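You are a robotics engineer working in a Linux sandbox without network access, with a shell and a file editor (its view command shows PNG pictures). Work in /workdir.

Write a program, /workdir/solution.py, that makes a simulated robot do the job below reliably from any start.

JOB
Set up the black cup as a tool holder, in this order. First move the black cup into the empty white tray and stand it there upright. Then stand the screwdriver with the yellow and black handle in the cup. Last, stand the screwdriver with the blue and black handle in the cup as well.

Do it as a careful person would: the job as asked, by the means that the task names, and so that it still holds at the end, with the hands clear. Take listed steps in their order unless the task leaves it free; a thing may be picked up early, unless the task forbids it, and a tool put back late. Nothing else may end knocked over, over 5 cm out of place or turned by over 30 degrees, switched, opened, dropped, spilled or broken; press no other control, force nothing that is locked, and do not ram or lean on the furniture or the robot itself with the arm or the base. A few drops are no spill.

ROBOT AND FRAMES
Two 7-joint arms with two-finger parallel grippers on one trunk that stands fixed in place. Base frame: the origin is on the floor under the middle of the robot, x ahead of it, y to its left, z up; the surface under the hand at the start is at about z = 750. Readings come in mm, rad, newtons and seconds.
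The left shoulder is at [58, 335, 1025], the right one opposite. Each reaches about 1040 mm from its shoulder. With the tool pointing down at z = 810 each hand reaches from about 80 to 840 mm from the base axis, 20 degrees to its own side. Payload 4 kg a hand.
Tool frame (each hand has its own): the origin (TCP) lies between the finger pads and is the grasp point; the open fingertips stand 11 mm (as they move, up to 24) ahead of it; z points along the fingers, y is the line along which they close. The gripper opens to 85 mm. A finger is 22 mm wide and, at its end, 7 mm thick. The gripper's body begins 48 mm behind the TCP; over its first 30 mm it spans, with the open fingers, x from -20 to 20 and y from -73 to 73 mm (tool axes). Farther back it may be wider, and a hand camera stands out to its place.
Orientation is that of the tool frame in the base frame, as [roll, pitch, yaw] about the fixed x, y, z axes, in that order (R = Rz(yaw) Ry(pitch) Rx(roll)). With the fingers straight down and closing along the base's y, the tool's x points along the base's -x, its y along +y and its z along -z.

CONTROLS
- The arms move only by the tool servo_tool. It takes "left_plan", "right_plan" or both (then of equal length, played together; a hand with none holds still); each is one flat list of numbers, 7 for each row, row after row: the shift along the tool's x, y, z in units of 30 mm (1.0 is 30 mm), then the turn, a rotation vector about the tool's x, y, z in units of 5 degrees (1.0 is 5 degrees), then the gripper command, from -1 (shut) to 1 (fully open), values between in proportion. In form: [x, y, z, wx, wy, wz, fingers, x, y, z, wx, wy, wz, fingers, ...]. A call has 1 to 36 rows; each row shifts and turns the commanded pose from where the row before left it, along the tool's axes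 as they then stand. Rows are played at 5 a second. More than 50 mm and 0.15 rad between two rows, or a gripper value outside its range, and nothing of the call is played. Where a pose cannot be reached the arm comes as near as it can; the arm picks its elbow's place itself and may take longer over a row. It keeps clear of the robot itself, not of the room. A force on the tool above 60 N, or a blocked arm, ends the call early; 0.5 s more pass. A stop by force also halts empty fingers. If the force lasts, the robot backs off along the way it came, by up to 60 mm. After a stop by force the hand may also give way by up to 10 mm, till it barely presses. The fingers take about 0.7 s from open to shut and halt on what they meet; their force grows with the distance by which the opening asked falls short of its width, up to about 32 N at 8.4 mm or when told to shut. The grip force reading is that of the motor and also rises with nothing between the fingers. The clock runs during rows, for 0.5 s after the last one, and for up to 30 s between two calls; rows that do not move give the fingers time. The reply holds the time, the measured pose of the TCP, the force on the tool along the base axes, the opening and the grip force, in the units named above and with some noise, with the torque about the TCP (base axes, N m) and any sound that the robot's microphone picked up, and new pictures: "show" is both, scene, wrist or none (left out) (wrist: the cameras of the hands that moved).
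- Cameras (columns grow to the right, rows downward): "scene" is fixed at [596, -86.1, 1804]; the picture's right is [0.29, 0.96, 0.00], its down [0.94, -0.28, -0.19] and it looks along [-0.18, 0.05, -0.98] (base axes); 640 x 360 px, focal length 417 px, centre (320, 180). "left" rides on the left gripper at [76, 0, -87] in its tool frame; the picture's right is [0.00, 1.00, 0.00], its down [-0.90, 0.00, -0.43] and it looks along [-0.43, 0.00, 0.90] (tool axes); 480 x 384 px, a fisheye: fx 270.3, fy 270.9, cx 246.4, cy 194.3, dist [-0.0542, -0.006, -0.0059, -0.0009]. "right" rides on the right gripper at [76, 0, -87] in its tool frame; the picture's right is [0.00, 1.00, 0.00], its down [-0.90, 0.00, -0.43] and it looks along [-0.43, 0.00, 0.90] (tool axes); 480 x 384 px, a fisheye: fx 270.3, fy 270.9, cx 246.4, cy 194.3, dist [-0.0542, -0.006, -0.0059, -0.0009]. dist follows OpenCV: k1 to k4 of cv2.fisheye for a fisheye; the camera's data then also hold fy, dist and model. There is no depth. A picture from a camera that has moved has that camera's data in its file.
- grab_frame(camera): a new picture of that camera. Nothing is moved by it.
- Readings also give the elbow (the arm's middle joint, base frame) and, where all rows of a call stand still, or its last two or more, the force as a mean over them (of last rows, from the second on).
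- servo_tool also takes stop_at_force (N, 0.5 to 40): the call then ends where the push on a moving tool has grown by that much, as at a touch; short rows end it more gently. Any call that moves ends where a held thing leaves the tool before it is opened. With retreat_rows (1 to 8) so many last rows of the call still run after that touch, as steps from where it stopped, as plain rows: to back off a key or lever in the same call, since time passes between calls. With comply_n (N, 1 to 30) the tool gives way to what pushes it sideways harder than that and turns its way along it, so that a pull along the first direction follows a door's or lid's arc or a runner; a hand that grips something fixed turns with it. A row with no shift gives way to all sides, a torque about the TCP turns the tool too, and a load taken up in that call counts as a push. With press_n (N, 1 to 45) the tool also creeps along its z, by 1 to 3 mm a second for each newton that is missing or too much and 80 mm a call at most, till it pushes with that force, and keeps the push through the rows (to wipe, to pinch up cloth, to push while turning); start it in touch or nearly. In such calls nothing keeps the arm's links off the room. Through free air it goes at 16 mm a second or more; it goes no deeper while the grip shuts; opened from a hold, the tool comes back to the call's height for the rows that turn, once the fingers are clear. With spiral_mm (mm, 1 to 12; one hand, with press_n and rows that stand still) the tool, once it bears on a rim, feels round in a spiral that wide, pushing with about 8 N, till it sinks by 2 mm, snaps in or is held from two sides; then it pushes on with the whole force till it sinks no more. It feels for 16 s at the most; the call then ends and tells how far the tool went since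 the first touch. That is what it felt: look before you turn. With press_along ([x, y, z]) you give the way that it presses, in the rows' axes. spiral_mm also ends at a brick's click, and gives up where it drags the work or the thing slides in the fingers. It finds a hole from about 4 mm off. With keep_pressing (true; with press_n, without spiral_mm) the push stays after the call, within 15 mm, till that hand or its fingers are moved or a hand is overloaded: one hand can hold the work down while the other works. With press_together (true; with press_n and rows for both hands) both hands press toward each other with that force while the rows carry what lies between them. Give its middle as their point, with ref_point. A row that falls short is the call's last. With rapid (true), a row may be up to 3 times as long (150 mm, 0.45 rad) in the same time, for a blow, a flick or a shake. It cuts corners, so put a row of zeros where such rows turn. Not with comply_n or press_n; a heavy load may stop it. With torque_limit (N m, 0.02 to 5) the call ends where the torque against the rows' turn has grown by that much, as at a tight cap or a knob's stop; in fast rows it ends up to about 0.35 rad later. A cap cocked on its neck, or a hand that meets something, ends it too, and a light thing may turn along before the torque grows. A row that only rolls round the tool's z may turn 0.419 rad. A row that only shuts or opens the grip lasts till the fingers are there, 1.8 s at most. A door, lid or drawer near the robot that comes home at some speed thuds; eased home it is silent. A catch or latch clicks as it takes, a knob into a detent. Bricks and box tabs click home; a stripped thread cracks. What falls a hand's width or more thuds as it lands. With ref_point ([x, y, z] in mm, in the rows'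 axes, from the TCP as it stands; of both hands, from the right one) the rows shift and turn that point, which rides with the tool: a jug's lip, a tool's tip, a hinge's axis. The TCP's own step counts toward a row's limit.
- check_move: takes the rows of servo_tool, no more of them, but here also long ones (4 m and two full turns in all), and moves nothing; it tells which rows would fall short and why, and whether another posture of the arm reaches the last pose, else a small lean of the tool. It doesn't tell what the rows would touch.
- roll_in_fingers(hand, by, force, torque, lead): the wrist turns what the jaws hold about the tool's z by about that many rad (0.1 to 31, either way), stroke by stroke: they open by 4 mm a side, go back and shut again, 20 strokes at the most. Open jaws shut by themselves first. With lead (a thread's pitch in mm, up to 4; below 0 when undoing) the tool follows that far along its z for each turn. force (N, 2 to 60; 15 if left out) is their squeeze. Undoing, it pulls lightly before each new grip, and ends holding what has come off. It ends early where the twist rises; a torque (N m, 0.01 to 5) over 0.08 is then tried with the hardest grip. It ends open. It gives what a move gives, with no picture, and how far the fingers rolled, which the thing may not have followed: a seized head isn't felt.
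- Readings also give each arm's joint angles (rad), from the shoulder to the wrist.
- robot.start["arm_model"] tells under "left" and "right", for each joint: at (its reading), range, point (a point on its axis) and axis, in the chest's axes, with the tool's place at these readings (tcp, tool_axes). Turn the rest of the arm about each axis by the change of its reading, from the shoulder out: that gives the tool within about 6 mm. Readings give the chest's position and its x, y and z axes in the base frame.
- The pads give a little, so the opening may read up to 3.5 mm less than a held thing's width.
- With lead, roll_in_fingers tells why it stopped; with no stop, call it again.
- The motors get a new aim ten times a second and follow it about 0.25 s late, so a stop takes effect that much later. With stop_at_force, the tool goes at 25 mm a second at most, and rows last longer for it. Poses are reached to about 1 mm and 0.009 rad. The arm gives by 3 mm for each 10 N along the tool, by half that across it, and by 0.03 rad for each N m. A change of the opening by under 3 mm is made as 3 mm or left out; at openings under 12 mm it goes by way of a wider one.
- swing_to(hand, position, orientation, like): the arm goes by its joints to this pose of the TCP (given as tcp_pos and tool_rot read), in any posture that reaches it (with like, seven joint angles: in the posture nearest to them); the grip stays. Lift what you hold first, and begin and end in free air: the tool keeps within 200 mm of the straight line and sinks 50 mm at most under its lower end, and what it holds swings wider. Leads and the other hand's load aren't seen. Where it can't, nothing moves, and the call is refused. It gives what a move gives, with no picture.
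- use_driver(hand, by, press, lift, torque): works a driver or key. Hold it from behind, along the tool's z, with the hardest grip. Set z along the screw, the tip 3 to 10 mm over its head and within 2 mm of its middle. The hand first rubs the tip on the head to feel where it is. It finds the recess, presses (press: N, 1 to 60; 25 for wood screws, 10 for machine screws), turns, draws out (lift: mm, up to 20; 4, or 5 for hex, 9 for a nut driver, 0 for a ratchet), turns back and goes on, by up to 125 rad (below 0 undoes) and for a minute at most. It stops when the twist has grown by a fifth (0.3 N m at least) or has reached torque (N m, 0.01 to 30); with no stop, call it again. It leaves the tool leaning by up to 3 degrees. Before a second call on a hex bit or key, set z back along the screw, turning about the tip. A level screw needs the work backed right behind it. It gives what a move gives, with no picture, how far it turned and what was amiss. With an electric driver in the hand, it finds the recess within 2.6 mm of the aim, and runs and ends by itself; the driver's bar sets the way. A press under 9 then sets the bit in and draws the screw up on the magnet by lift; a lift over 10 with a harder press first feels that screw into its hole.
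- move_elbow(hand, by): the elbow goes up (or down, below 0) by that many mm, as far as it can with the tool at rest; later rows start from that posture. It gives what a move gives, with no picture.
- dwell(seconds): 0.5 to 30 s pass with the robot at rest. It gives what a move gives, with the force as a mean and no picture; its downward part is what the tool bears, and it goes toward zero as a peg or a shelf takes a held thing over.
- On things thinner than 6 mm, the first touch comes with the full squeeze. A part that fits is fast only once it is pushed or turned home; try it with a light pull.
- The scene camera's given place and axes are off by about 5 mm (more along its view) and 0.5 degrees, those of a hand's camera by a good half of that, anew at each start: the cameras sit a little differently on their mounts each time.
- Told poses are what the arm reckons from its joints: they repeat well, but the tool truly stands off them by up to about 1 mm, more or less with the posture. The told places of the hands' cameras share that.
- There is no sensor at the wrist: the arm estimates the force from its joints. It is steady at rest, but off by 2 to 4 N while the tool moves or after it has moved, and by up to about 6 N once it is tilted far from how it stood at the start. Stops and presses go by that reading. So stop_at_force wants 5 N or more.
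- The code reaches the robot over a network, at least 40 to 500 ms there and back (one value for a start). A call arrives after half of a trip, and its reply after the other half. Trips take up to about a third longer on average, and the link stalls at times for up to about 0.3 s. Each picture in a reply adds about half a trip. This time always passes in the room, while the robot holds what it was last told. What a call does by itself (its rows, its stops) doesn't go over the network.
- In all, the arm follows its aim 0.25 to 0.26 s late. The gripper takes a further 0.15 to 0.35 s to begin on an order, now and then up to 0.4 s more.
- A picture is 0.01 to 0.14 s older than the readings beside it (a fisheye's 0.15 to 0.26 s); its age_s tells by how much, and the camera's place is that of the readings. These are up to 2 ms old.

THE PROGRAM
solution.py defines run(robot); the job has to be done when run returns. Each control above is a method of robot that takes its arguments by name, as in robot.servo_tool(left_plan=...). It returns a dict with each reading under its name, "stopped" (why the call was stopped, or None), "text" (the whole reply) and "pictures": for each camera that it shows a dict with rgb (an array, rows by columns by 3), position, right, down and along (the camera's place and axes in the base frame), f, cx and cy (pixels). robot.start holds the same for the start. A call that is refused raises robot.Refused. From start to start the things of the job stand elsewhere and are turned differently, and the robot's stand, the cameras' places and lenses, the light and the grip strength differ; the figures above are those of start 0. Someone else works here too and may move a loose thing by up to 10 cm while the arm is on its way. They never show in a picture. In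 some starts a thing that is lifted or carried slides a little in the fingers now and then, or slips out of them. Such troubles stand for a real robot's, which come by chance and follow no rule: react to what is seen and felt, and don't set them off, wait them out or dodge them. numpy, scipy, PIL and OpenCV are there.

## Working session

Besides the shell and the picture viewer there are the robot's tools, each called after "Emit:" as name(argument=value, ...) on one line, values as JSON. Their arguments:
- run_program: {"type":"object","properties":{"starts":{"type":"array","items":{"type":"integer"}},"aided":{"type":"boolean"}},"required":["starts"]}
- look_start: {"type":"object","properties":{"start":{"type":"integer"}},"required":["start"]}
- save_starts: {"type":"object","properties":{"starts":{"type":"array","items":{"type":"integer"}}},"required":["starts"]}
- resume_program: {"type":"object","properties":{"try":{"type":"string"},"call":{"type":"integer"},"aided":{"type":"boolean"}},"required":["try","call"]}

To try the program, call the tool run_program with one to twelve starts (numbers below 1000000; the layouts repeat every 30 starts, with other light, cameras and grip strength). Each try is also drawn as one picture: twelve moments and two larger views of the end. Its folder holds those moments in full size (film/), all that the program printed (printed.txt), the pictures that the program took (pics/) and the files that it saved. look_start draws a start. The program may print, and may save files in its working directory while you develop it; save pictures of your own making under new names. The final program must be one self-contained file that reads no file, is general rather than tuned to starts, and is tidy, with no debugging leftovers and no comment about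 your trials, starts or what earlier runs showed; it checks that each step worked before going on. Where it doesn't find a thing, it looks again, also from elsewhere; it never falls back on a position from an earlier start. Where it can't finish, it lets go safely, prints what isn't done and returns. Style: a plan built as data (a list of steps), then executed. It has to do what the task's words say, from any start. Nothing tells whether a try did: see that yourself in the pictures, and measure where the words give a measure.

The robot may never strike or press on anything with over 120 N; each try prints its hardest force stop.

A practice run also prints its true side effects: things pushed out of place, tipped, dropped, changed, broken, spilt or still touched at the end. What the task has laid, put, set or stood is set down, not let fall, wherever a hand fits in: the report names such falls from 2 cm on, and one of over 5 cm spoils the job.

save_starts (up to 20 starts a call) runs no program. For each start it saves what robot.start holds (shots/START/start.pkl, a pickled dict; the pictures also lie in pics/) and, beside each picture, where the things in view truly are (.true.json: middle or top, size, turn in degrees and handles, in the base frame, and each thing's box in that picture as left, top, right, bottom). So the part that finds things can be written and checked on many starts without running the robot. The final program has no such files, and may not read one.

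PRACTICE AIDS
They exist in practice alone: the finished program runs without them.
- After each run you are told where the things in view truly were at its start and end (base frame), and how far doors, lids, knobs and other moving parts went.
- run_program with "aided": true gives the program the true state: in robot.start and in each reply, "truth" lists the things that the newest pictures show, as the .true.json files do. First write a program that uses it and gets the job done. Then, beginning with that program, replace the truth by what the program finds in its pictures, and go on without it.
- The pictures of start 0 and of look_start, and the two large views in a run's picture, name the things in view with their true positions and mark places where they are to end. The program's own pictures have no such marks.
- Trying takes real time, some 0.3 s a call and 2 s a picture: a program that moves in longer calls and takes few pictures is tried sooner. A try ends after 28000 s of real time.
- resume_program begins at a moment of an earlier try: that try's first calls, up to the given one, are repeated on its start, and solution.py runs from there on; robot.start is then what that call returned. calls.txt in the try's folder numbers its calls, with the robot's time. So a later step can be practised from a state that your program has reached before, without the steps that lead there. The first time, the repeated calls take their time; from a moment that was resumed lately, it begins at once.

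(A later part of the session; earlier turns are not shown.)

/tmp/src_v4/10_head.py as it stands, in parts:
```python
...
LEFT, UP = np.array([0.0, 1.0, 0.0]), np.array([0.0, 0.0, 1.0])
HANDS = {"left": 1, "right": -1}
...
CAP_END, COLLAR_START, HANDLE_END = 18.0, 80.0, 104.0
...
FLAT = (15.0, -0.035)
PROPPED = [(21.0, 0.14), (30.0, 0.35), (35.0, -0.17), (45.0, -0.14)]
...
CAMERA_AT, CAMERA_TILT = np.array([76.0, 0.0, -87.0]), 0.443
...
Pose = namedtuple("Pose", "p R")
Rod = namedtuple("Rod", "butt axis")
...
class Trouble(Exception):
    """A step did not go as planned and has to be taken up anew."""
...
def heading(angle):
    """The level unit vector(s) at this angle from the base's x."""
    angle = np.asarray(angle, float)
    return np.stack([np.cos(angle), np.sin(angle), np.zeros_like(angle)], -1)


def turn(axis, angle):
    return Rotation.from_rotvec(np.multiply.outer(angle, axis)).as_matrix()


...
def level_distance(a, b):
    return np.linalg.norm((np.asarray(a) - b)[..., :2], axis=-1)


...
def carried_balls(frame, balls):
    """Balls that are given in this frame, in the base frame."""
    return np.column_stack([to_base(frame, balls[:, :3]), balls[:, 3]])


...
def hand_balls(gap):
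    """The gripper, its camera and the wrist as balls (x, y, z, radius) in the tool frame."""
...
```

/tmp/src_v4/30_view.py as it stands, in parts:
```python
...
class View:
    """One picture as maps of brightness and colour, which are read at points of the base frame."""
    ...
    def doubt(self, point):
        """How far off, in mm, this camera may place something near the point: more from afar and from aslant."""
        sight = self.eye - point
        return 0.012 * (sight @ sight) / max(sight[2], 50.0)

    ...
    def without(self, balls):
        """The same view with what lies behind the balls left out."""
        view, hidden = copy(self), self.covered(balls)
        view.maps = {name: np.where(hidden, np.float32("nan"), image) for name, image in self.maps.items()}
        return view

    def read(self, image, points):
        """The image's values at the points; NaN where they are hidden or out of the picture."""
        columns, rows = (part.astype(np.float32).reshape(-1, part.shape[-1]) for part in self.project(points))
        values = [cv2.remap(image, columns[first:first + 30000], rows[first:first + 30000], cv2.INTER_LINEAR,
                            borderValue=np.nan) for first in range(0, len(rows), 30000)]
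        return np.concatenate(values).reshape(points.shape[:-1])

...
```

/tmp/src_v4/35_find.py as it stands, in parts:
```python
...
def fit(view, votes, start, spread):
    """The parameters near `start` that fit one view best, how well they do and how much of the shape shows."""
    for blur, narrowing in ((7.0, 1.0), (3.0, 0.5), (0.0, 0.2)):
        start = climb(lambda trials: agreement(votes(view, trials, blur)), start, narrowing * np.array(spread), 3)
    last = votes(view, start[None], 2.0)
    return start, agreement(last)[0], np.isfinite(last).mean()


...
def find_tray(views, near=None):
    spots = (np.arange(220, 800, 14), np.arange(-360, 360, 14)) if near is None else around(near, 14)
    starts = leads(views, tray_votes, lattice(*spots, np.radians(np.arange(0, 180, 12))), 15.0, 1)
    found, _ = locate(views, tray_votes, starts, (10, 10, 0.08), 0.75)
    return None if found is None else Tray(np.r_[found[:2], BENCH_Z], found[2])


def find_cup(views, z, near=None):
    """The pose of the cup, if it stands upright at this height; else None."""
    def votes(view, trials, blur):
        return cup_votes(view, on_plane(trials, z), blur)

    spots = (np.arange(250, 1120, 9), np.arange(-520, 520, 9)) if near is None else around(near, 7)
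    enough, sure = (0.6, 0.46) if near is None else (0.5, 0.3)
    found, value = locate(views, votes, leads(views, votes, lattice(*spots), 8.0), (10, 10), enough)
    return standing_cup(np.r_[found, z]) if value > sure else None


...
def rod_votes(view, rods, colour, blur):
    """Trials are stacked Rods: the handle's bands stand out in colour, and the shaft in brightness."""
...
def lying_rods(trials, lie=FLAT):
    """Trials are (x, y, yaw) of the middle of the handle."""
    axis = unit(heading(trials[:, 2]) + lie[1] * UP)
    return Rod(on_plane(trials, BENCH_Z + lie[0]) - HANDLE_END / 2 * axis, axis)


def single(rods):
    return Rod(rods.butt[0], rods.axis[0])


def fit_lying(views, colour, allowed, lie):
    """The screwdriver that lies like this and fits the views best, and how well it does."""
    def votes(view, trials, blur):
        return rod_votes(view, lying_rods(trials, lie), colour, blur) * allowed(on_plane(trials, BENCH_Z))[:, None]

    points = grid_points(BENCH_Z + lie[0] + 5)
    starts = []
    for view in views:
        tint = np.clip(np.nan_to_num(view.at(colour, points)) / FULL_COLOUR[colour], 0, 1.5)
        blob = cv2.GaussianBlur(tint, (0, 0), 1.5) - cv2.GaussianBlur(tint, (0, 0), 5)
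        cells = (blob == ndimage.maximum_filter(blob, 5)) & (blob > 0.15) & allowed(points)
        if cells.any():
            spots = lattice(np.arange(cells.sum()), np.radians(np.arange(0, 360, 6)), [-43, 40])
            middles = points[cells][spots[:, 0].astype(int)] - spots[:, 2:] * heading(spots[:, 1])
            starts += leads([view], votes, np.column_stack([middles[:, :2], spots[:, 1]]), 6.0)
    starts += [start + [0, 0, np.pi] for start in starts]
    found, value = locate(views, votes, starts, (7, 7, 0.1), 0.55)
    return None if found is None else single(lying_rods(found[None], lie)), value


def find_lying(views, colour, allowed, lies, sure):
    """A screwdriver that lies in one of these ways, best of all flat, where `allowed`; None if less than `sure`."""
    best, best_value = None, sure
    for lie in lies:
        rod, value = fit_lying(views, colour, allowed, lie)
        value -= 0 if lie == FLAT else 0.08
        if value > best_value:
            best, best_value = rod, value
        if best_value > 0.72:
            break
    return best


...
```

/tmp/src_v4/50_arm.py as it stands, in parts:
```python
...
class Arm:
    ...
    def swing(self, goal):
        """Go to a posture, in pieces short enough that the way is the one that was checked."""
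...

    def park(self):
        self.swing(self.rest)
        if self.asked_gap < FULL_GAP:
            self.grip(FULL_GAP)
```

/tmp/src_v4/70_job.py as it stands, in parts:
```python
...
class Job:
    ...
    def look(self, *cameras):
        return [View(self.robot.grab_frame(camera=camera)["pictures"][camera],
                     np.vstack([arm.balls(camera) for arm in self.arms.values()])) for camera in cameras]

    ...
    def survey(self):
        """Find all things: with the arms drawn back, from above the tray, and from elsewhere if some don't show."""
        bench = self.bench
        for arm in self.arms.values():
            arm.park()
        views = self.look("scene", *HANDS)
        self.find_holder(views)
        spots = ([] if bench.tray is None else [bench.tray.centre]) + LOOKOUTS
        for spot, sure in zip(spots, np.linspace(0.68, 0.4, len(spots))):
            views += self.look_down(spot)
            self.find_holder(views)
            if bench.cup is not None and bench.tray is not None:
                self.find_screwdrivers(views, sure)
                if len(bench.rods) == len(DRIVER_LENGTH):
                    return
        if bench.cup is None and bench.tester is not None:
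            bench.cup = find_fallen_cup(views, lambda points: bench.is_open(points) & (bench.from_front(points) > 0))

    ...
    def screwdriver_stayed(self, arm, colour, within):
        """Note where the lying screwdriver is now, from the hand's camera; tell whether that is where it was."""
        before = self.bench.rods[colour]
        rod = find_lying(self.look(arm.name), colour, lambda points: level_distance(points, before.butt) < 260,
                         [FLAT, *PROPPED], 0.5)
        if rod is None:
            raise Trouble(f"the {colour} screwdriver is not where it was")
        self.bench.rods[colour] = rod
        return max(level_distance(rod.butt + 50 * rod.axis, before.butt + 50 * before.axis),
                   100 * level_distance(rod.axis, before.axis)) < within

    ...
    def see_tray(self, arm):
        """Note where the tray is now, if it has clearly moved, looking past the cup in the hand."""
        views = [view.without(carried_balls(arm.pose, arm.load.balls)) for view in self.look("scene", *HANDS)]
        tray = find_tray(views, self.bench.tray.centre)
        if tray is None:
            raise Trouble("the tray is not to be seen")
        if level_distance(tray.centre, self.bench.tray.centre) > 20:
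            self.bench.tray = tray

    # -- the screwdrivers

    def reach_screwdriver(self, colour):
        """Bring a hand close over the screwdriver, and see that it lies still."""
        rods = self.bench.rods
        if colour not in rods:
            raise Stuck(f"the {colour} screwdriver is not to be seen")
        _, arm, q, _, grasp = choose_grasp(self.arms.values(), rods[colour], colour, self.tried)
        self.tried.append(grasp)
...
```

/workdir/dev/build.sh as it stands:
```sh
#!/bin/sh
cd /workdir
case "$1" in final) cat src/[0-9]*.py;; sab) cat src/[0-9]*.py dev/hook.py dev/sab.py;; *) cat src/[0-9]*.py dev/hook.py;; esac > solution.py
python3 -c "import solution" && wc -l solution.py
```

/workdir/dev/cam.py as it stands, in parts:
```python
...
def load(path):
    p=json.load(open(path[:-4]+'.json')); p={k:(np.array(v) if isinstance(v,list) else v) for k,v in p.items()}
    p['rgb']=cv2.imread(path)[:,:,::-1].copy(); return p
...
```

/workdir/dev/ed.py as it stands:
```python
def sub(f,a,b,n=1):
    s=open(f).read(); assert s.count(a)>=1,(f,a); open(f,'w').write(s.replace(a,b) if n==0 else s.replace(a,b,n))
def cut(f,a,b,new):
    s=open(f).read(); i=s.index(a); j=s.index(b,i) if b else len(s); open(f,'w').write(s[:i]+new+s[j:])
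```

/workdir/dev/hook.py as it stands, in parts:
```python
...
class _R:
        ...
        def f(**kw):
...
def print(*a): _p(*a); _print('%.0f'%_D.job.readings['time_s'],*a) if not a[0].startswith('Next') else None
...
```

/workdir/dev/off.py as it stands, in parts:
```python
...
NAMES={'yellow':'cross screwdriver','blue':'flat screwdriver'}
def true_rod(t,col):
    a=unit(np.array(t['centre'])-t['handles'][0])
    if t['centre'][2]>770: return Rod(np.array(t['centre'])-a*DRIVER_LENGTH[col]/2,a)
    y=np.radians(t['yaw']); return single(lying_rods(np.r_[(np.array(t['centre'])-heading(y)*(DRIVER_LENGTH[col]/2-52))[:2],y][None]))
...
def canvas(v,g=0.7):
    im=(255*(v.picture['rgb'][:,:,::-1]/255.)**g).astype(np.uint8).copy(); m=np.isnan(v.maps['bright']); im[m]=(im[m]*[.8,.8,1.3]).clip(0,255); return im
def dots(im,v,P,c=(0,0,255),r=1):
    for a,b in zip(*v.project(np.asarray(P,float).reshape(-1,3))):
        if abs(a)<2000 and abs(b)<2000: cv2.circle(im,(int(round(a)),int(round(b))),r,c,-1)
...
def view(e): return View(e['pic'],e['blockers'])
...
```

View /tmp/m.png

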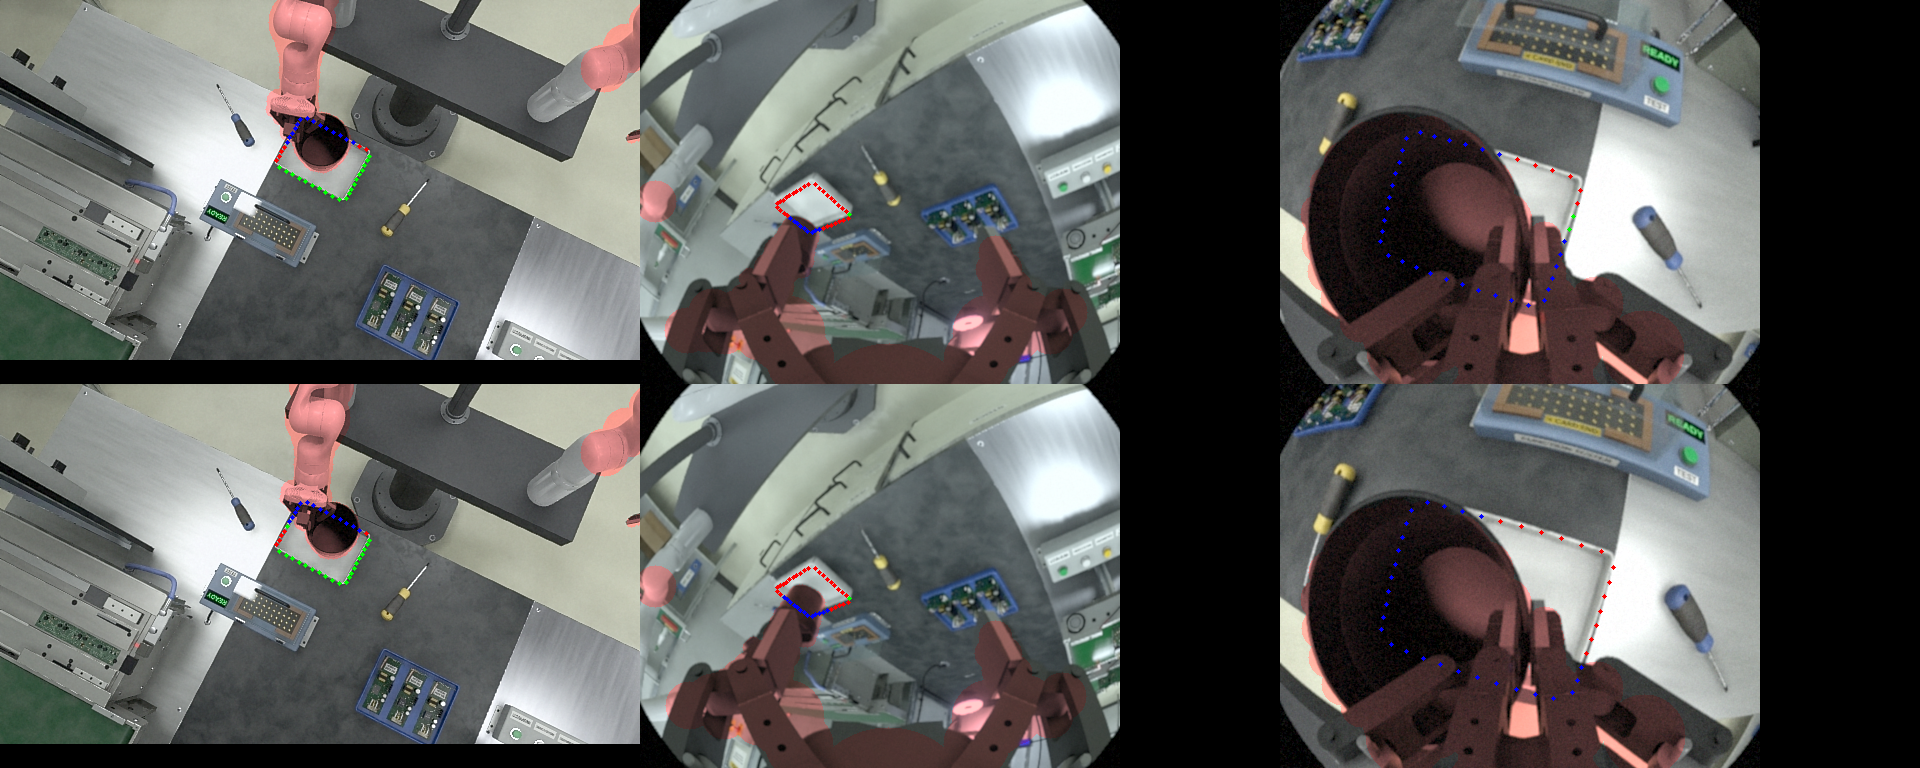

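View /tmp/m2.png

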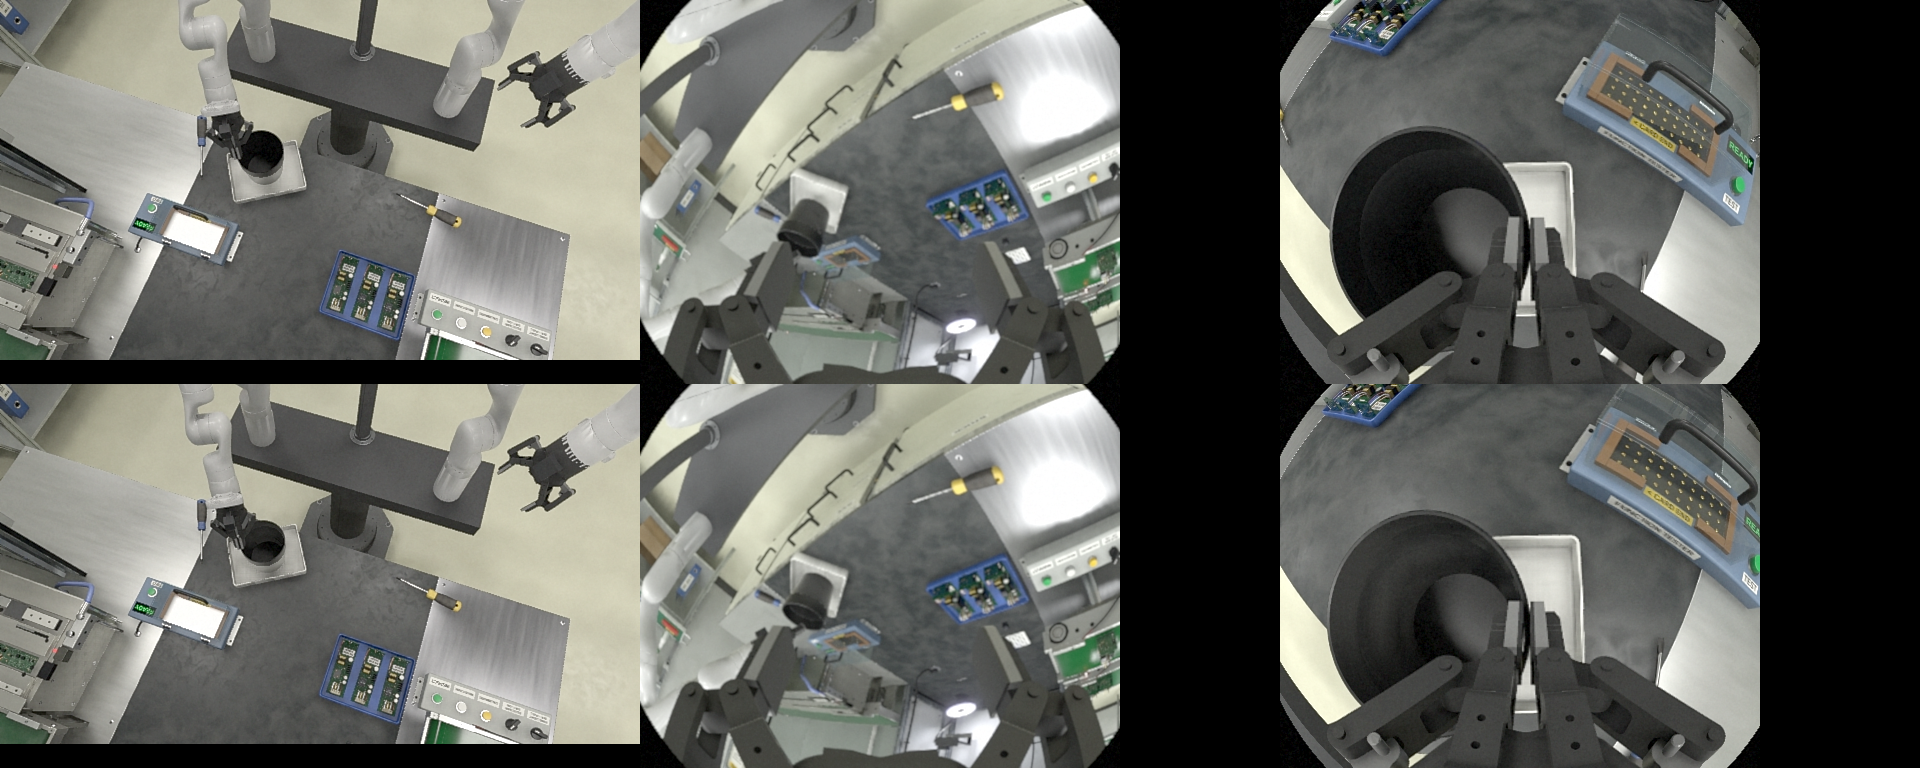

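```bash
cd /workdir && cat > solution.py <<'E'
def run(robot):
    s=robot.start
    print({k:s[k] for k in ('stopped','right_tcp_pos','right_tool_rot','right_wrist_force','right_ft_torque','right_finger_gap')})
    r=robot.grab_frame(camera='scene')
    for t in r.get('truth') or []:
        if t['name'] in('cup','parts tray'): print(t['name'],t['centre'],t['yaw'],t['tilt'])
E
```

```text
(no output)
```

Emit:
resume_program(try="039_start35734", call=22, aided=true)

```text
start 35734: the program ran to its end; ended at 83 s after 1 calls; force stops 0; side effects: black cup is still touched; picture: runs/041_start35734/film.png
truly, at the start (base frame, mm): cup middle [896.0, -132.0, 813.0], turned 39.0 degrees; parts tray middle [482.0, -144.0, 765.0], turned -148.0 degrees; cross screwdriver middle [434.0, 352.0, 765.0], turned -99.0 degrees; flat screwdriver middle [471.0, -368.0, 765.0], turned 24.0 degrees
truly, at the end (base frame, mm): cup middle [896.0, -133.0, 813.0], turned 39.0 degrees; parts tray middle [482.0, -144.0, 765.0], turned -148.0 degrees; cross screwdriver middle [434.0, 352.0, 765.0], turned -99.0 degrees; flat screwdriver middle [471.0, -368.0, 765.0], turned 24.0 degrees; tester hood middle [723.0, -265.0, 837.0], turned to -0.0 degrees (shut 0.0, open 92.0); test button middle [705.0, -410.0, 794.0], slid to -0.0 (shut 0.0, open 3.0); M8 x 40 hex bolt middle [1236.0, -65.0, 757.0], turned -94.0 degrees; power board middle [726.0, 182.0, 781.0], turned -90.0 degrees; sensor board strip middle [979.0, -617.0, 951.0], turned -90.0 degrees
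truly, parts that move: inspect button slides from 0 (shut) to 3 (open) mm: -0 at the start, -0 to -0 on the way, -0 at the end; tester hood turns from 0 (shut) to 92 (open) degrees: -0 at the start, -0 to -0 on the way, -0 at the end; back belt switch turns from -50 (shut) to 50 (open) degrees: 0 at the start, 0 to 0 on the way, 0 at the end; belt speed dial turns from -90 (shut) to 90 (open) degrees: 0 at the start, 0 to 0 on the way, 0 at the end; test button slides from 0 (shut) to 3 (open) mm: -0 at the start, -0 to -0 on the way, -0 at the end
{'stopped': None, 'right_tcp_pos': [889.9, -194.5, 873.4], 'right_tool_rot': [3.14, -0.613, 0.0], 'right_wrist_force': [0.1, 1.3, 2.5], 'right_ft_torque': [-0.01, -0.01, 0.08], 'right_finger_gap': 5.9}
cup [896.0, -133.0, 813.0] 39.0 0
parts tray [482.0, -144.0, 765.0] -148.0 0
```

Emit:
resume_program(try="039_start35734", call=29, aided=true)

```text
start 35734: the program ran to its end; ended at 99 s after 1 calls; force stops 0; side effects: black cup is still touched; picture: runs/042_start35734/film.png
truly, at the start (base frame, mm): cup middle [896.0, -132.0, 813.0], turned 39.0 degrees; parts tray middle [482.0, -144.0, 765.0], turned -148.0 degrees; cross screwdriver middle [434.0, 352.0, 765.0], turned -99.0 degrees; flat screwdriver middle [471.0, -368.0, 765.0], turned 24.0 degrees
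truly, at the end (base frame, mm): cup middle [484.0, -141.0, 819.0], turned 67.0 degrees; parts tray middle [482.0, -144.0, 765.0], turned -148.0 degrees; cross screwdriver middle [434.0, 352.0, 765.0], turned -99.0 degrees; flat screwdriver middle [471.0, -368.0, 765.0], turned 24.0 degrees; tester hood middle [723.0, -265.0, 837.0], turned to -0.0 degrees (shut 0.0, open 92.0); test button middle [705.0, -410.0, 794.0], slid to -0.0 (shut 0.0, open 3.0); tool drawer middle [542.0, -153.0, 578.0], slid to 0.0 (shut 0.0, open 380.0)
truly, parts that move: tester hood turns from 0 (shut) to 92 (open) degrees: -0 at the start, -0 to -0 on the way, -0 at the end; test button slides from 0 (shut) to 3 (open) mm: -0 at the start, -0 to -0 on the way, -0 at the end; tool drawer slides from 0 (shut) to 380 (open) mm: 0 at the start, 0 to 0 on the way, 0 at the end
{'stopped': "stopped in row 20 (right hand): the force on the tool changed by as much as was asked; the commanded pose now lies on the row's line, as far along as the tool got", 'right_tcp_pos': [505.2, -199.3, 883.2], 'right_tool_rot': [-3.138, -0.616, 0.522], 'right_wrist_force': [-1.1, 0.4, -0.4], 'right_ft_torque': [-0.11, -0.18, 0.06], 'right_finger_gap': 5.3}
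cup [484.0, -141.0, 819.0] 67.0 3
parts tray [482.0, -144.0, 765.0] -148.0 0
```

```bash
cd /workdir && cat > /tmp/t2.py <<'E'
exec(open('/workdir/dev/off.py').read())
import os
def cases():
    for run in sorted(os.listdir('/workdir/runs')):
        if not os.path.exists(f'/workdir/runs/{run}/log.pkl'): continue
        try: L=pickle.load(open(f'/workdir/runs/{run}/log.pkl','rb'))
        except Exception: continue
        for k in range(len(L)-2):
            e=L[k]
            if [x['cam'] for x in L[k:k+3]]==['scene','left','right'] and 'load' in e and any(l and l[0]=='cup' for l in e['load'].values()) and any(t['name']=='parts tray' for t in e['truth']):
                yield run,k,L[k:k+3]
def views_of(es):
    out=[]
    for e in es:
        if e['pic']['rgb'].ndim<3: e['pic']['rgb']=cv2.imdecode(e['pic']['rgb'],1)
        h=[n for n,l in e['load'].items() if l][0]; rd=e['rd']; pose=Pose(np.array(rd[h+'_tcp_pos']),Rotation.from_euler('xyz',rd[h+'_tool_rot']).as_matrix())
        out.append(view(e).without(carried_balls(pose,e['load'][h][1])))
    t=[t for t in es[0]['truth'] if t['name']=='parts tray'][0]
    return out,np.array([*t['centre'][:2],np.radians(t['yaw']+90)]),h
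if __name__=='__main__':
    R=[]
    for i,(run,k,es) in enumerate(cases()):
        if i%2!=int(sys.argv[1]): continue
        vs,tr,h=views_of(es); t=find_tray(vs,np.r_[tr[:2],750])
        fs=[fit(v,tray_votes,tr,(10,10,.08)) for v in vs]
        R.append(dict(run=run,k=k,h=h,tr=tr,found=t and t.centre,fits=fs,doubt=[v.doubt(np.r_[tr[:2],750]) for v in vs]))
    pickle.dump(R,open(f'/tmp/tray{sys.argv[1]}.pkl','wb'))
E
export OMP_NUM_THREADS=1; time (python3 /tmp/t2.py 0 & python3 /tmp/t2.py 1; wait)
python3 - <<'E'
import pickle,numpy as np
R=sum((pickle.load(open(f'/tmp/tray{i}.pkl','rb')) for i in (0,1)),[]); print(len(R))
e=np.array([np.inf if r['found'] is None else np.linalg.norm(r['found'][:2]-r['tr'][:2]) for r in R]); print('current err pct',np.percentile(e[np.isfinite(e)],[50,90,97,100]).round(1),'none',np.isinf(e).sum())
for name,ix in (('scene',lambda r:0),('own',lambda r:1 if r['h']=='left' else 2),('other',lambda r:2 if r['h']=='left' else 1)):
    d=np.array([[np.linalg.norm(r['fits'][ix(r)][0][:2]-r['tr'][:2]),*r['fits'][ix(r)][1:],r['doubt'][ix(r)]] for r in R])
    print(name,'err',np.percentile(d[:,0],[50,90,97,100]).round(1),'val',np.percentile(d[:,1],[0,3,10,50,90]).round(2),'shown',np.percentile(d[:,2],[0,3,10,50,90]).round(2),'doubt',np.percentile(d[:,3],[10,50,90]).round(0))
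for r,x in zip(R,e):
    if x>16: print(r['run'],r['k'],r['h'],round(x,1),[(int(np.linalg.norm(f[0][:2]-r['tr'][:2])),round(float(f[1]),2),round(float(f[2]),2)) for f in r['fits']])
E
```

```text
180
current err pct [ 7.1 13.3 17.4 21.8] none 3
scene err [ 9.6 17.4 22.4 28.6] val [0.69 0.79 0.85 0.97 1.  ] shown [0.4  0.46 0.48 0.52 0.72] doubt [14. 15. 17.]
own err [ 5.2 10.3 28.1 33.5] val [0.01 0.05 0.15 0.49 0.91] shown [0.02 0.08 0.12 0.25 0.5 ] doubt [3. 4. 4.]
other err [13.5 23.9 31.3 38.8] val [0.66 0.76 0.78 0.9  0.99] shown [0.5  0.57 0.62 0.7  0.8 ] doubt [11. 15. 18.]
011_start13 6 right 18.9 [(8, 1.0, 0.7), (21, 1.0, 0.68), (7, 0.3, 0.15)]
014_start43 6 right 18.7 [(9, 0.95, 0.7), (25, 1.0, 0.68), (10, 0.32, 0.17)]
015_start51 9 right 20.6 [(16, 0.85, 0.75), (14, 0.83, 0.65), (6, 0.25, 0.12)]
018_start65 15 right 18.2 [(14, 0.97, 0.68), (23, 0.74, 0.68), (6, 0.7, 0.4)]
040_start27566 9 right inf [(2, 0.72, 0.68), (38, 0.89, 0.7), (14, 0.54, 0.3)]
011_start10 9 left 21.8 [(8, 0.93, 0.5), (3, 0.3, 0.15), (10, 0.9, 0.62)]
040_start27566 6 right inf [(2, 0.82, 0.65), (19, 0.83, 0.82), (11, 0.34, 0.2)]
040_start27566 12 right inf [(1, 0.69, 0.68), (38, 0.9, 0.65), (16, 0.58, 0.4)]
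040_start35734 21 right 18.1 [(23, 0.92, 0.78), (18, 0.97, 0.55), (3, 0.45, 0.25)]
real	3m29.885s
user	3m56.595s
sys	1m2.023s
```

```bash
cd /workdir && cat > /tmp/t3.py <<'E'
import sys
exec(open('/tmp/t2.py').read().split("if __name__")[0])
rng=np.random.default_rng(int(sys.argv[1])); R=[]
for i,(run,k,es) in enumerate(cases()):
    if i%2!=int(sys.argv[1]): continue
    vs,tr,h=views_of(es)
    for d in (0,6,12,30,45,60,90):
        a=rng.uniform(0,6.28); st=tr+[d*np.cos(a),d*np.sin(a),rng.normal()*0.02]
        fs=[fit(v,tray_votes,st,(10,10,.08)) for v in vs]
        R.append((d,[(np.linalg.norm(f[0][:2]-st[:2]),f[1],v.doubt(np.r_[tr[:2],750])) for f,v in zip(fs,vs)]))
pickle.dump(R,open(f'/tmp/trayb{sys.argv[1]}.pkl','wb'))
E
export OMP_NUM_THREADS=1; time (python3 /tmp/t3.py 0 & python3 /tmp/t3.py 1; wait)
python3 - <<'E'
import pickle,numpy as np
R=sum((pickle.load(open(f'/tmp/trayb{i}.pkl','rb')) for i in (0,1)),[])
for val in (0.6,0.7):
  for base,k in ((8,1),(10,1),(12,1),(20,0),(25,0)):
    print(val,base,k,[round(np.mean([any(v>val and e<base+k*db for e,v,db in f) for dd,f in R if dd==d]),3).item() for d in (0,6,12,30,45,60,90)])
E
```

```text
0.6 8 1 [1.0, 1.0, 0.978, 0.356, 0.089, 0.006, 0.0]
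0.6 10 1 [1.0, 1.0, 0.994, 0.45, 0.133, 0.011, 0.0]
0.6 12 1 [1.0, 1.0, 1.0, 0.561, 0.172, 0.017, 0.0]
0.6 20 0 [0.989, 0.978, 0.983, 0.222, 0.056, 0.0, 0.0]
0.6 25 0 [1.0, 1.0, 1.0, 0.467, 0.117, 0.006, 0.0]
0.7 8 1 [0.994, 0.994, 0.972, 0.356, 0.078, 0.006, 0.0]
0.7 10 1 [0.994, 0.994, 0.989, 0.444, 0.122, 0.011, 0.0]
0.7 12 1 [0.994, 0.994, 0.994, 0.556, 0.161, 0.011, 0.0]
0.7 20 0 [0.983, 0.972, 0.972, 0.222, 0.044, 0.0, 0.0]
0.7 25 0 [0.994, 0.994, 0.989, 0.461, 0.106, 0.006, 0.0]
real	3m10.212s
user	4m10.813s
sys	0m50.876s
```

```bash
cd /workdir/src && python3 - <<'E'
import sys; sys.path.insert(0,'../dev')
from ed import *
sub('35_find.py','''def find_cup(views, z, near=None):''','''def shows_tray(view, tray):
    """Whether the view shows the tray at about this place."""
    found, value, _ = fit(view, tray_votes, np.r_[tray.centre[:2], tray.yaw], (10, 10, 0.08))
    return value > 0.6 and level_distance(found, tray.centre) < 25


def find_cup(views, z, near=None):''')
cut('70_job.py','''        """Note where the tray is now, if it has clearly''','''    # -- the screwdrivers''','''        """Note where the tray is now, unless a camera shows it where it was, looking past the cup in the hand."""
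        views = [view.without(carried_balls(arm.pose, arm.load.balls)) for view in self.look("scene", *HANDS)]
        if not any(shows_tray(view, self.bench.tray) for view in views):
            tray = find_tray(views, self.bench.tray.centre)
            if tray is None:
                raise Trouble("the tray is not to be seen")
            self.bench.tray = tray

''')
sub('70_job.py','''        for arm in self.arms.values():
            arm.park()
''','''        for arm in sorted(self.arms.values(), key=lambda arm: arm.is_parked()):
            arm.park()
''')
sub('50_arm.py','''    def park(self):
        self.swing(self.rest)
''','''    def is_parked(self):
        return np.abs(self.q - self.rest).max() < 0.1

    def park(self):
        if not self.is_parked():
            self.swing(self.rest)
''')
E
cd ..; grep -n "grab_frame" runs/039_start30629/calls.txt | awk -F: '{print $2}' | awk '$2>560 && $2<940{printf "%s@%s ",$1,$2}'; echo; ls runs/039_start30629/pics | grep png | tail -52 | paste -s
```

```text
160@566.0 164@584.1 165@584.7 166@585.3 169@598.0 175@638.0 179@654.6 180@655.2 181@655.9 184@668.5 190@705.3 192@707.5 203@731.9 204@732.5 205@733.1 208@745.3 214@782.0 216@785.6 221@802.0 222@802.7 223@803.3 226@815.6 232@860.2 234@862.7 239@882.8 240@883.4 241@884.1 244@896.7 251@932.5 253@934.7 
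163_left.png	165_left.png	166_scene.png	167_right.png	170_scene.png	171_right.png	181_scene.png	182_left.png	183_right.png	186_right.png	193_right.png	198_scene.png	199_left.png	200_right.png	203_right.png	210_right.png	214_scene.png	215_left.png	216_right.png	219_right.png	226_left.png	228_left.png	239_scene.png	240_left.png	241_right.png	244_right.png	251_right.png	253_right.png	258_scene.png	259_left.png	260_right.png	263_right.png	270_right.png	272_right.png	277_scene.png	278_left.png	279_right.png	282_right.png	290_left.png	292_left.png	305_scene.png	306_left.png	307_right.png	310_right.png	317_right.png	319_right.png	323_right.png	327_right.png	328_scene.png	329_left.png	332_scene.png	333_left.png
```

```bash
cd /workdir && python3 - <<'E'
import cv2,numpy as np
d='/workdir/runs/039_start30629/pics/'
ims=[]
for f in ('193_right','210_right','226_left','228_left','251_right','253_right','270_right','272_right'):
    im=cv2.imread(d+f+'.png'); im=(255*(im/255.)**.75).astype(np.uint8); cv2.putText(im,f,(5,20),0,.6,(0,0,255),2); ims.append(im)
cv2.imwrite('/tmp/m.png',np.vstack([np.hstack(ims[:4]),np.hstack(ims[4:])]))
E
```

```text
(no output)
```

View /tmp/m.png

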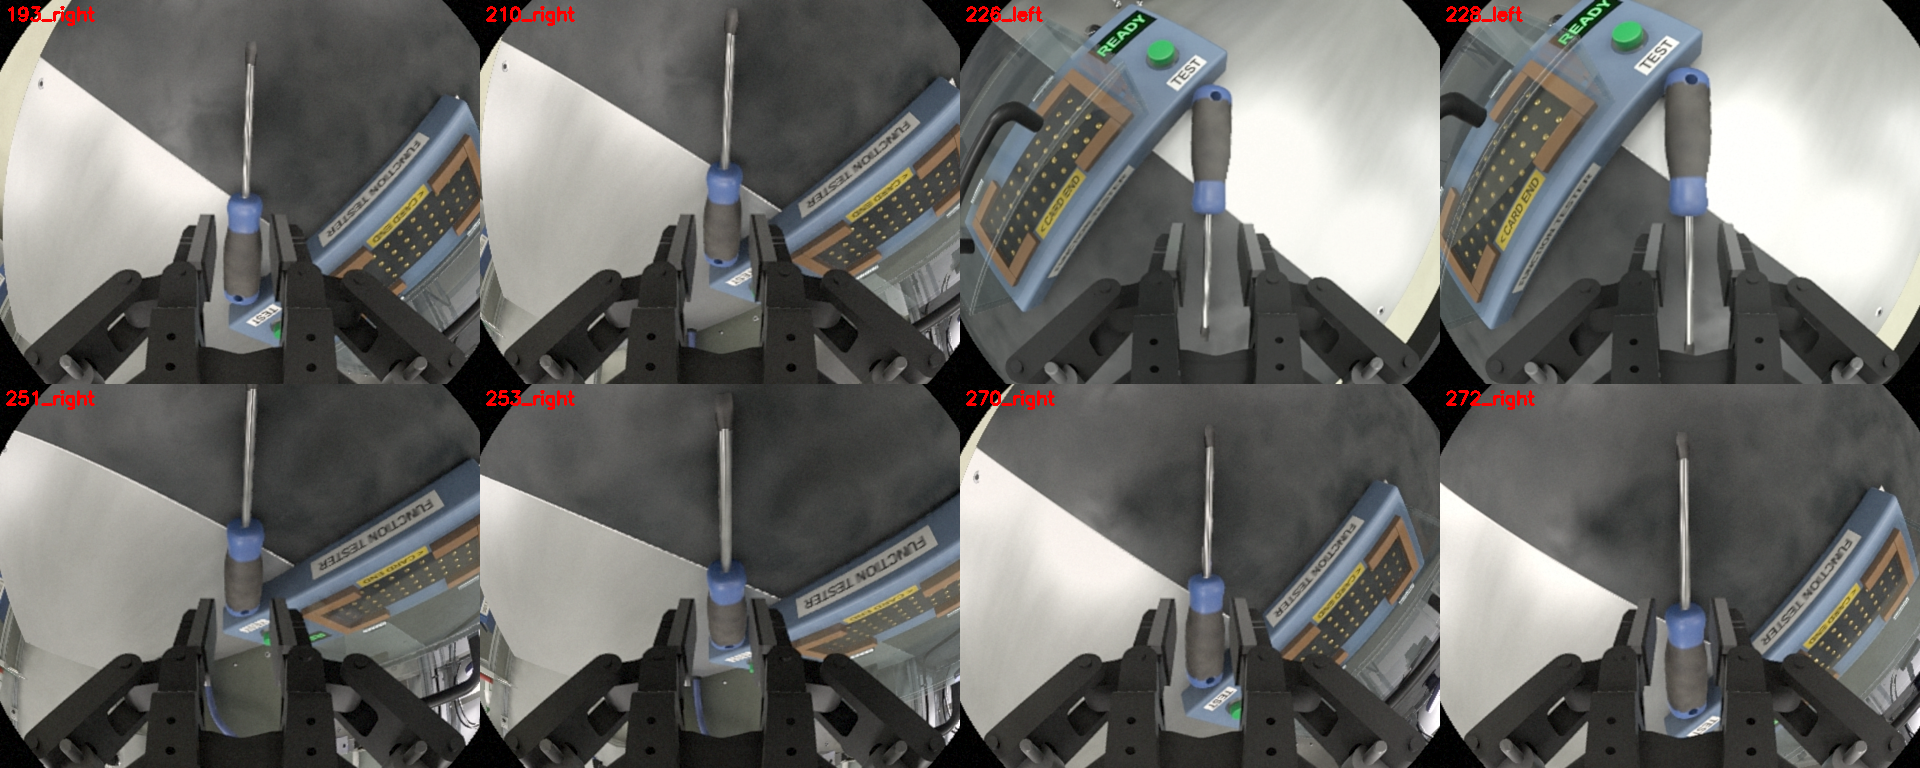

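```bash
cd /workdir && cat > /tmp/b1.py <<'E'
exec(open('/workdir/dev/off.py').read())
from PIL import Image
d='/workdir/runs/039_start30629/pics/'
def load(f,gap=26):
    j=json.load(open(d+f+'.json')); pic=dict(j,rgb=np.array(Image.open(d+f+'.png').convert('RGB')))
    F=np.column_stack([j['right'],j['down'],j['along']]); Ft=np.column_stack([[0,1,0],[-np.cos(.443),0,-np.sin(.443)],[-np.sin(.443),0,np.cos(.443)]])
    R=Rotation.from_matrix(F@Ft.T).as_matrix(); pose=Pose(np.array(j['position'])-R@CAMERA_AT,R)
    h=hand_balls(gap); return View(pic,carried_balls(pose,h[h[:,2]>-80]))
y=np.radians(128); tr=np.r_[(np.array([543,-283,765.])-heading(y)*55)[:2],y]; true=single(lying_rods(tr[None])); print(true)
ims=[]
for f in ('193_right','210_right','226_left','228_left','251_right','253_right','270_right','272_right'):
    v=load(f); out=f
    for lie in [FLAT,*PROPPED]:
        r,val=fit_lying([v],'blue',lambda p:level_distance(p,true.butt)<260,lie)
        out+=' | %.2f '%val+('%3.0f'%level_distance(r.butt+50*r.axis,true.butt+50*true.axis) if r else '  -')
    votes=lambda view,trials,blur: rod_votes(view,lying_rods(trials),'blue',blur)
    ft=fit(v,votes,tr,(7,7,.1)); vv=votes(v,ft[0][None],2.0)[0]
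    print(out,'\n    from truth',(ft[0]-tr)*[1,1,57],round(ft[1],2),round(ft[2],2),vv)
    im=canvas(v); r=single(lying_rods(ft[0][None])); dots(im,v,[r.butt+s*r.axis for s in (0,18,80,104,214)],r=2); ims.append(im)
cv2.imwrite('/tmp/m.png',np.vstack([np.hstack(ims[:4]),np.hstack(ims[4:])]))
E
python3 /tmp/b1.py
```

```text
Rod(butt=array([ 608.9, -367.3,  766.8]), axis=array([-0.6,  0.8, -0. ]))
193_right | 0.60  38 | 0.53  10 | 0.00   - | 0.46  15 | 0.51  24 
    from truth [-5.5  2.6 -1.5] 0.94 1.0 [0.5 1.  0.8 1.  1.  1.  1.  0.4 1.  1.  1.  1.  1.  1.  1.  1.  0.9 1.  1.  1.  1.  1.  1. ]
210_right | 0.50  11 | 0.54  12 | 0.43  36 | 0.00   - | 0.00   - 
    from truth [-6.2  4.3 -1.1] 0.91 0.91 [0.2 nan 0.6 nan 1.  1.  1.  0.4 1.  1.  1.  1.  1.  1.  1.  1.  1.  1.  1.  1.  1.  1.  1. ]
226_left | 0.82   5 | 0.74   4 | 0.57   5 | 0.55   8 | 0.00   - 
    from truth [-0.9 -5.  -1.5] 0.98 1.0 [0.8 1.  0.7 1.  1.  1.  1.  1.  1.  1.  1.  1.  1.  1.  1.  1.  1.  1.  1.  1.  1.  1.  1. ]
228_left | 0.81   4 | 0.69   5 | 0.51   5 | 0.47  12 | 0.53  66 
    from truth [-3.  -2.9 -1.3] 0.99 0.96 [0.9 1.  0.8 1.  1.  1.  1.  1.  1.  1.  1.  1.  1.  1.  1.  1.  1.  1.  1.  1.  1.  1.  nan]
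251_right | 0.00   - | 0.48  24 | 0.00   - | 0.00   - | 0.00   - 
    from truth [-6.1 14.3 -0.8] 0.81 1.0 [-0.1  0.5  0.7  1.   1.   1.   1.  -0.1 -0.1  1.   1.   1.   1.   1.   1.   1.   0.8  1.   1.   1.   1.   1.   0.9]
253_right | 0.48  28 | 0.50  31 | 0.00   - | 0.00   - | 0.44  76 
    from truth [-5.1 20.5  3.7] 0.63 0.91 [ nan  0.   nan  0.   0.3  1.   1.   0.2 -1.   0.2  1.   0.2  1.   1.   1.   1.   1.   1.   1.   1.   1.   0.2  0.9]
270_right | 0.52  48 | 0.58  27 | 0.46  23 | 0.00   - | 0.50  37 
    from truth [-4.1 12.6  0.3] 0.95 1.0 [0.6 1.  1.  1.  1.  1.  1.  0.4 1.  1.  1.  1.  1.  1.  1.  1.  1.  1.  1.  1.  1.  1.  1. ]
272_right | 0.53  46 | 0.58  57 | 0.00   - | 0.00   - | 0.00   - 
    from truth [-4.4 12.7 -0.5] 0.95 0.83 [nan nan nan nan 1.  1.  1.  0.4 0.7 1.  1.  1.  1.  1.  1.  1.  0.9 1.  1.  1.  1.  1.  1. ]
```

View /tmp/m.png

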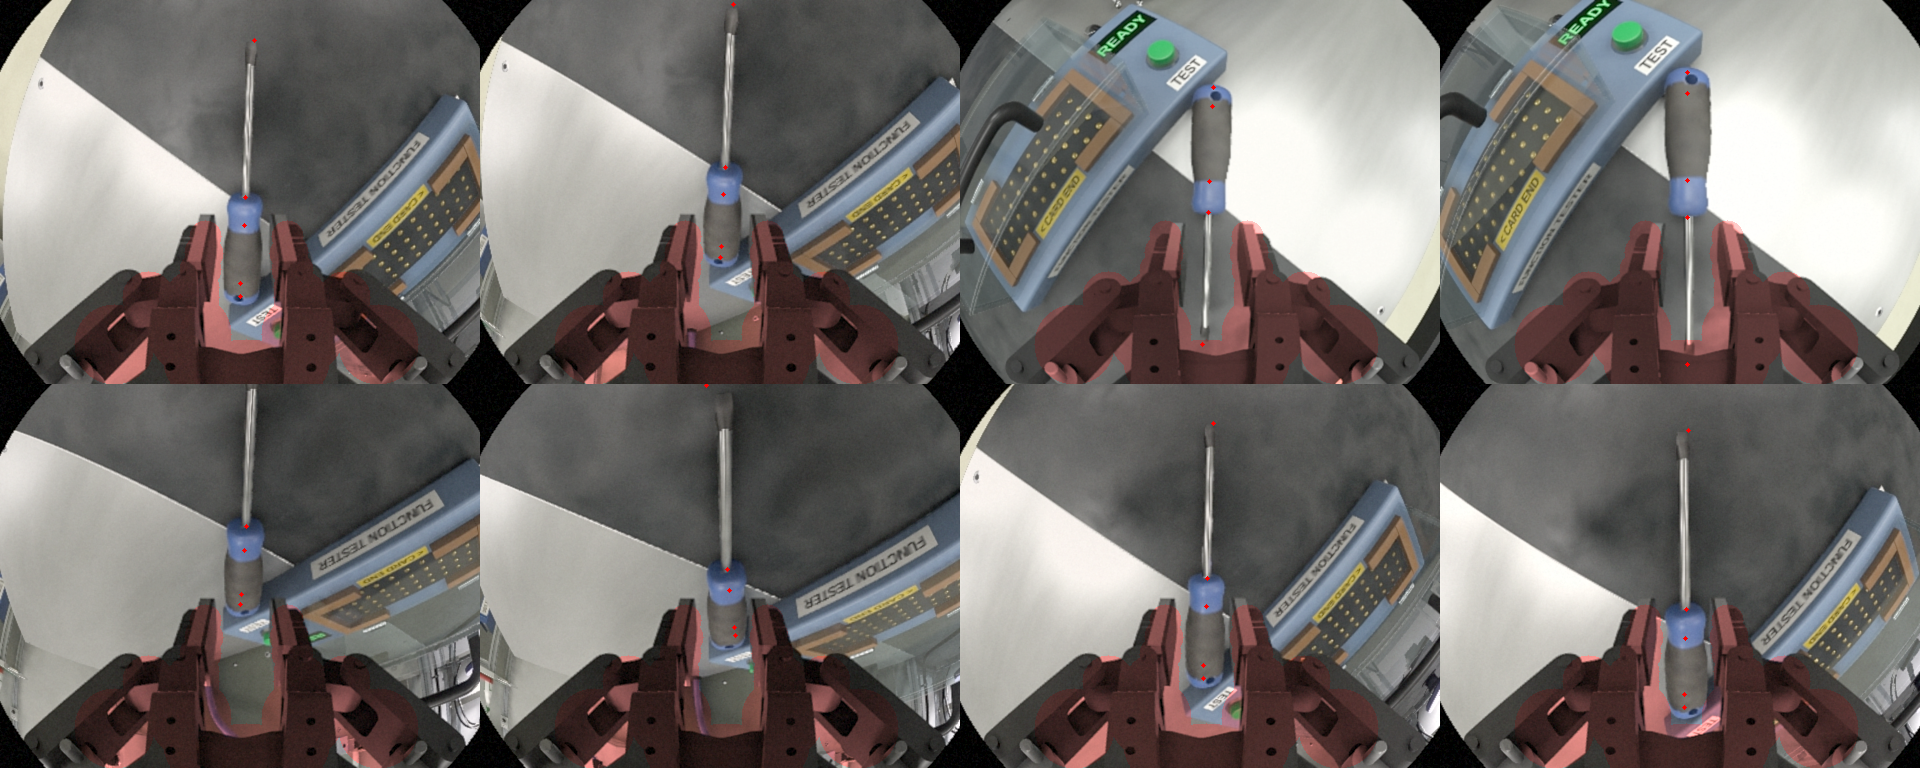

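```bash
cd /workdir/src && python3 - <<'E'
import sys; sys.path.insert(0,'../dev')
from ed import *
sub('35_find.py','''def fit_lying(views, colour, allowed, lie):
    """The screwdriver that lies like this and fits the views best, and how well it does."""''','''def fit_lying(views, colour, allowed, lie, hints):
    """The screwdriver that lies like this and fits the views best, and how well; `hints` are Rods to try too."""''')
sub('35_find.py','''    starts = []
    for view in views:
        tint =''','''    starts = [np.r_[(butt + HANDLE_END / 2 * axis)[:2], np.arctan2(axis[1], axis[0])] for butt, axis in hints]
    for view in views:
        tint =''')
sub('35_find.py','def find_lying(views, colour, allowed, lies, sure):','def find_lying(views, colour, allowed, lies, sure, hints=()):')
sub('35_find.py','fit_lying(views, colour, allowed, lie)\n        value -=','fit_lying(views, colour, allowed, lie, hints)\n        value -=')
sub('70_job.py','[FLAT, *PROPPED], 0.5)','[FLAT, *PROPPED], 0.5, [before])')
E
cd ..; cat > /tmp/b2.py <<'E'
exec(open('/workdir/dev/off.py').read())
import os
rng=np.random.default_rng(1); R=[]
for run in sorted(os.listdir('/workdir/runs'))[int(sys.argv[1])::2]:
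    if not os.path.exists(f'/workdir/runs/{run}/log.pkl') or run<'011': continue
    L=pickle.load(open(f'/workdir/runs/{run}/log.pkl','rb'))
    for k,e in enumerate(L):
        if e['tag']!='screwdriver_stayed' or k==0: continue
        T={t['name']:t for t in e['truth']}; T0={t['name']:t for t in L[k-1]['truth']}
        tcp=np.array(e['rd'][e['cam']+'_tcp_pos'])
        cols=[c for c in NAMES if NAMES[c] in T and NAMES[c] in T0 and T[NAMES[c]]['centre'][2]<810]
        if not cols: continue
        col=min(cols,key=lambda c:level_distance(T[NAMES[c]]['centre'],tcp))
        true=true_rod(T[NAMES[col]],col); b=true_rod(T0[NAMES[col]],col); b=Rod(b.butt+rng.normal(0,3,3)*[1,1,0],turn(UP,rng.normal(0,.04))@b.axis)
        e['pic']['rgb']=cv2.imdecode(e['pic']['rgb'],1); v=view(e); out=[]
        for hints in ((),[b]):
            r=find_lying([v],col,lambda p:level_distance(p,b.butt)<260,[FLAT,*PROPPED],0.5,hints)
            out.append(np.inf if r is None else max(level_distance(r.butt+50*r.axis,true.butt+50*true.axis),100*level_distance(r.axis,true.axis)))
        R.append((run,k,col,level_distance(b.butt,true.butt),*out))
pickle.dump(R,open(f'/tmp/b2_{sys.argv[1]}.pkl','wb'))
E
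export OMP_NUM_THREADS=1; time (python3 /tmp/b2.py 0 & python3 /tmp/b2.py 1; wait)
python3 - <<'E'
import pickle,numpy as np
R=sum((pickle.load(open(f'/tmp/b2_{i}.pkl','rb')) for i in (0,1)),[]); a=np.array([r[4:] for r in R]); print(len(R),'bad>12: old',(a[:,0]>12).sum(),'new',(a[:,1]>12).sum(),'median',np.median(a,0))
for r in R:
    if max(r[4:])>12 and not abs(r[4]-r[5])<3: print(r[:3],np.round(r[3:]))
E
```

```text
Still running in the background as job /tmp/bash_jobs.1000/c55ef735ecdb (pid 9851).
```

```bash
cat /tmp/bash_jobs.1000/c55ef735ecdb/stdout /tmp/bash_jobs.1000/c55ef735ecdb/stderr
```

```text
554 bad>12: old 25 new 17 median [3.50513652 3.46816247]
('014_start46', 29, 'blue') [73. inf inf]
('017_start70', 60, 'blue') [ 3. 15.  5.]
('017_start70', 70, 'blue') [ 3. inf  5.]
('017_start89', 56, 'blue') [ 5. inf inf]
('017_start89', 66, 'blue') [ 2. 56.  7.]
('017_start89', 72, 'blue') [ 5. inf inf]
('013_start26', 29, 'blue') [58. inf inf]
('019_start60', 49, 'blue') [ 3. inf 16.]
('019_start60', 54, 'blue') [ 2. 21.  4.]
('019_start60', 55, 'blue') [ 6. inf  5.]
('019_start60', 61, 'blue') [ 4. inf  5.]
('019_start60', 66, 'blue') [ 1. 23.  6.]
('019_start60', 73, 'blue') [ 4. 15.  6.]

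real	10m22.352s
user	16m21.914s
sys	0m49.001s
```

```bash
cd /workdir && dev/build.sh final; awk 'length>120' solution.py; python3 -m pyflakes solution.py 2>&1 | head -3; cp solution.py /tmp/final_v5.py; rm -rf /tmp/src_v5; cp -r src /tmp/src_v5; python3 -c "print([n%30 for n in (37776,38797,39818,40839,41860,42881,43919,44936,45934,46945,47962,48960)])"
```

```text
1480 solution.py
python3.13: No module named pyflakes
[6, 7, 8, 9, 10, 11, 29, 26, 4, 25, 22, 0]
```

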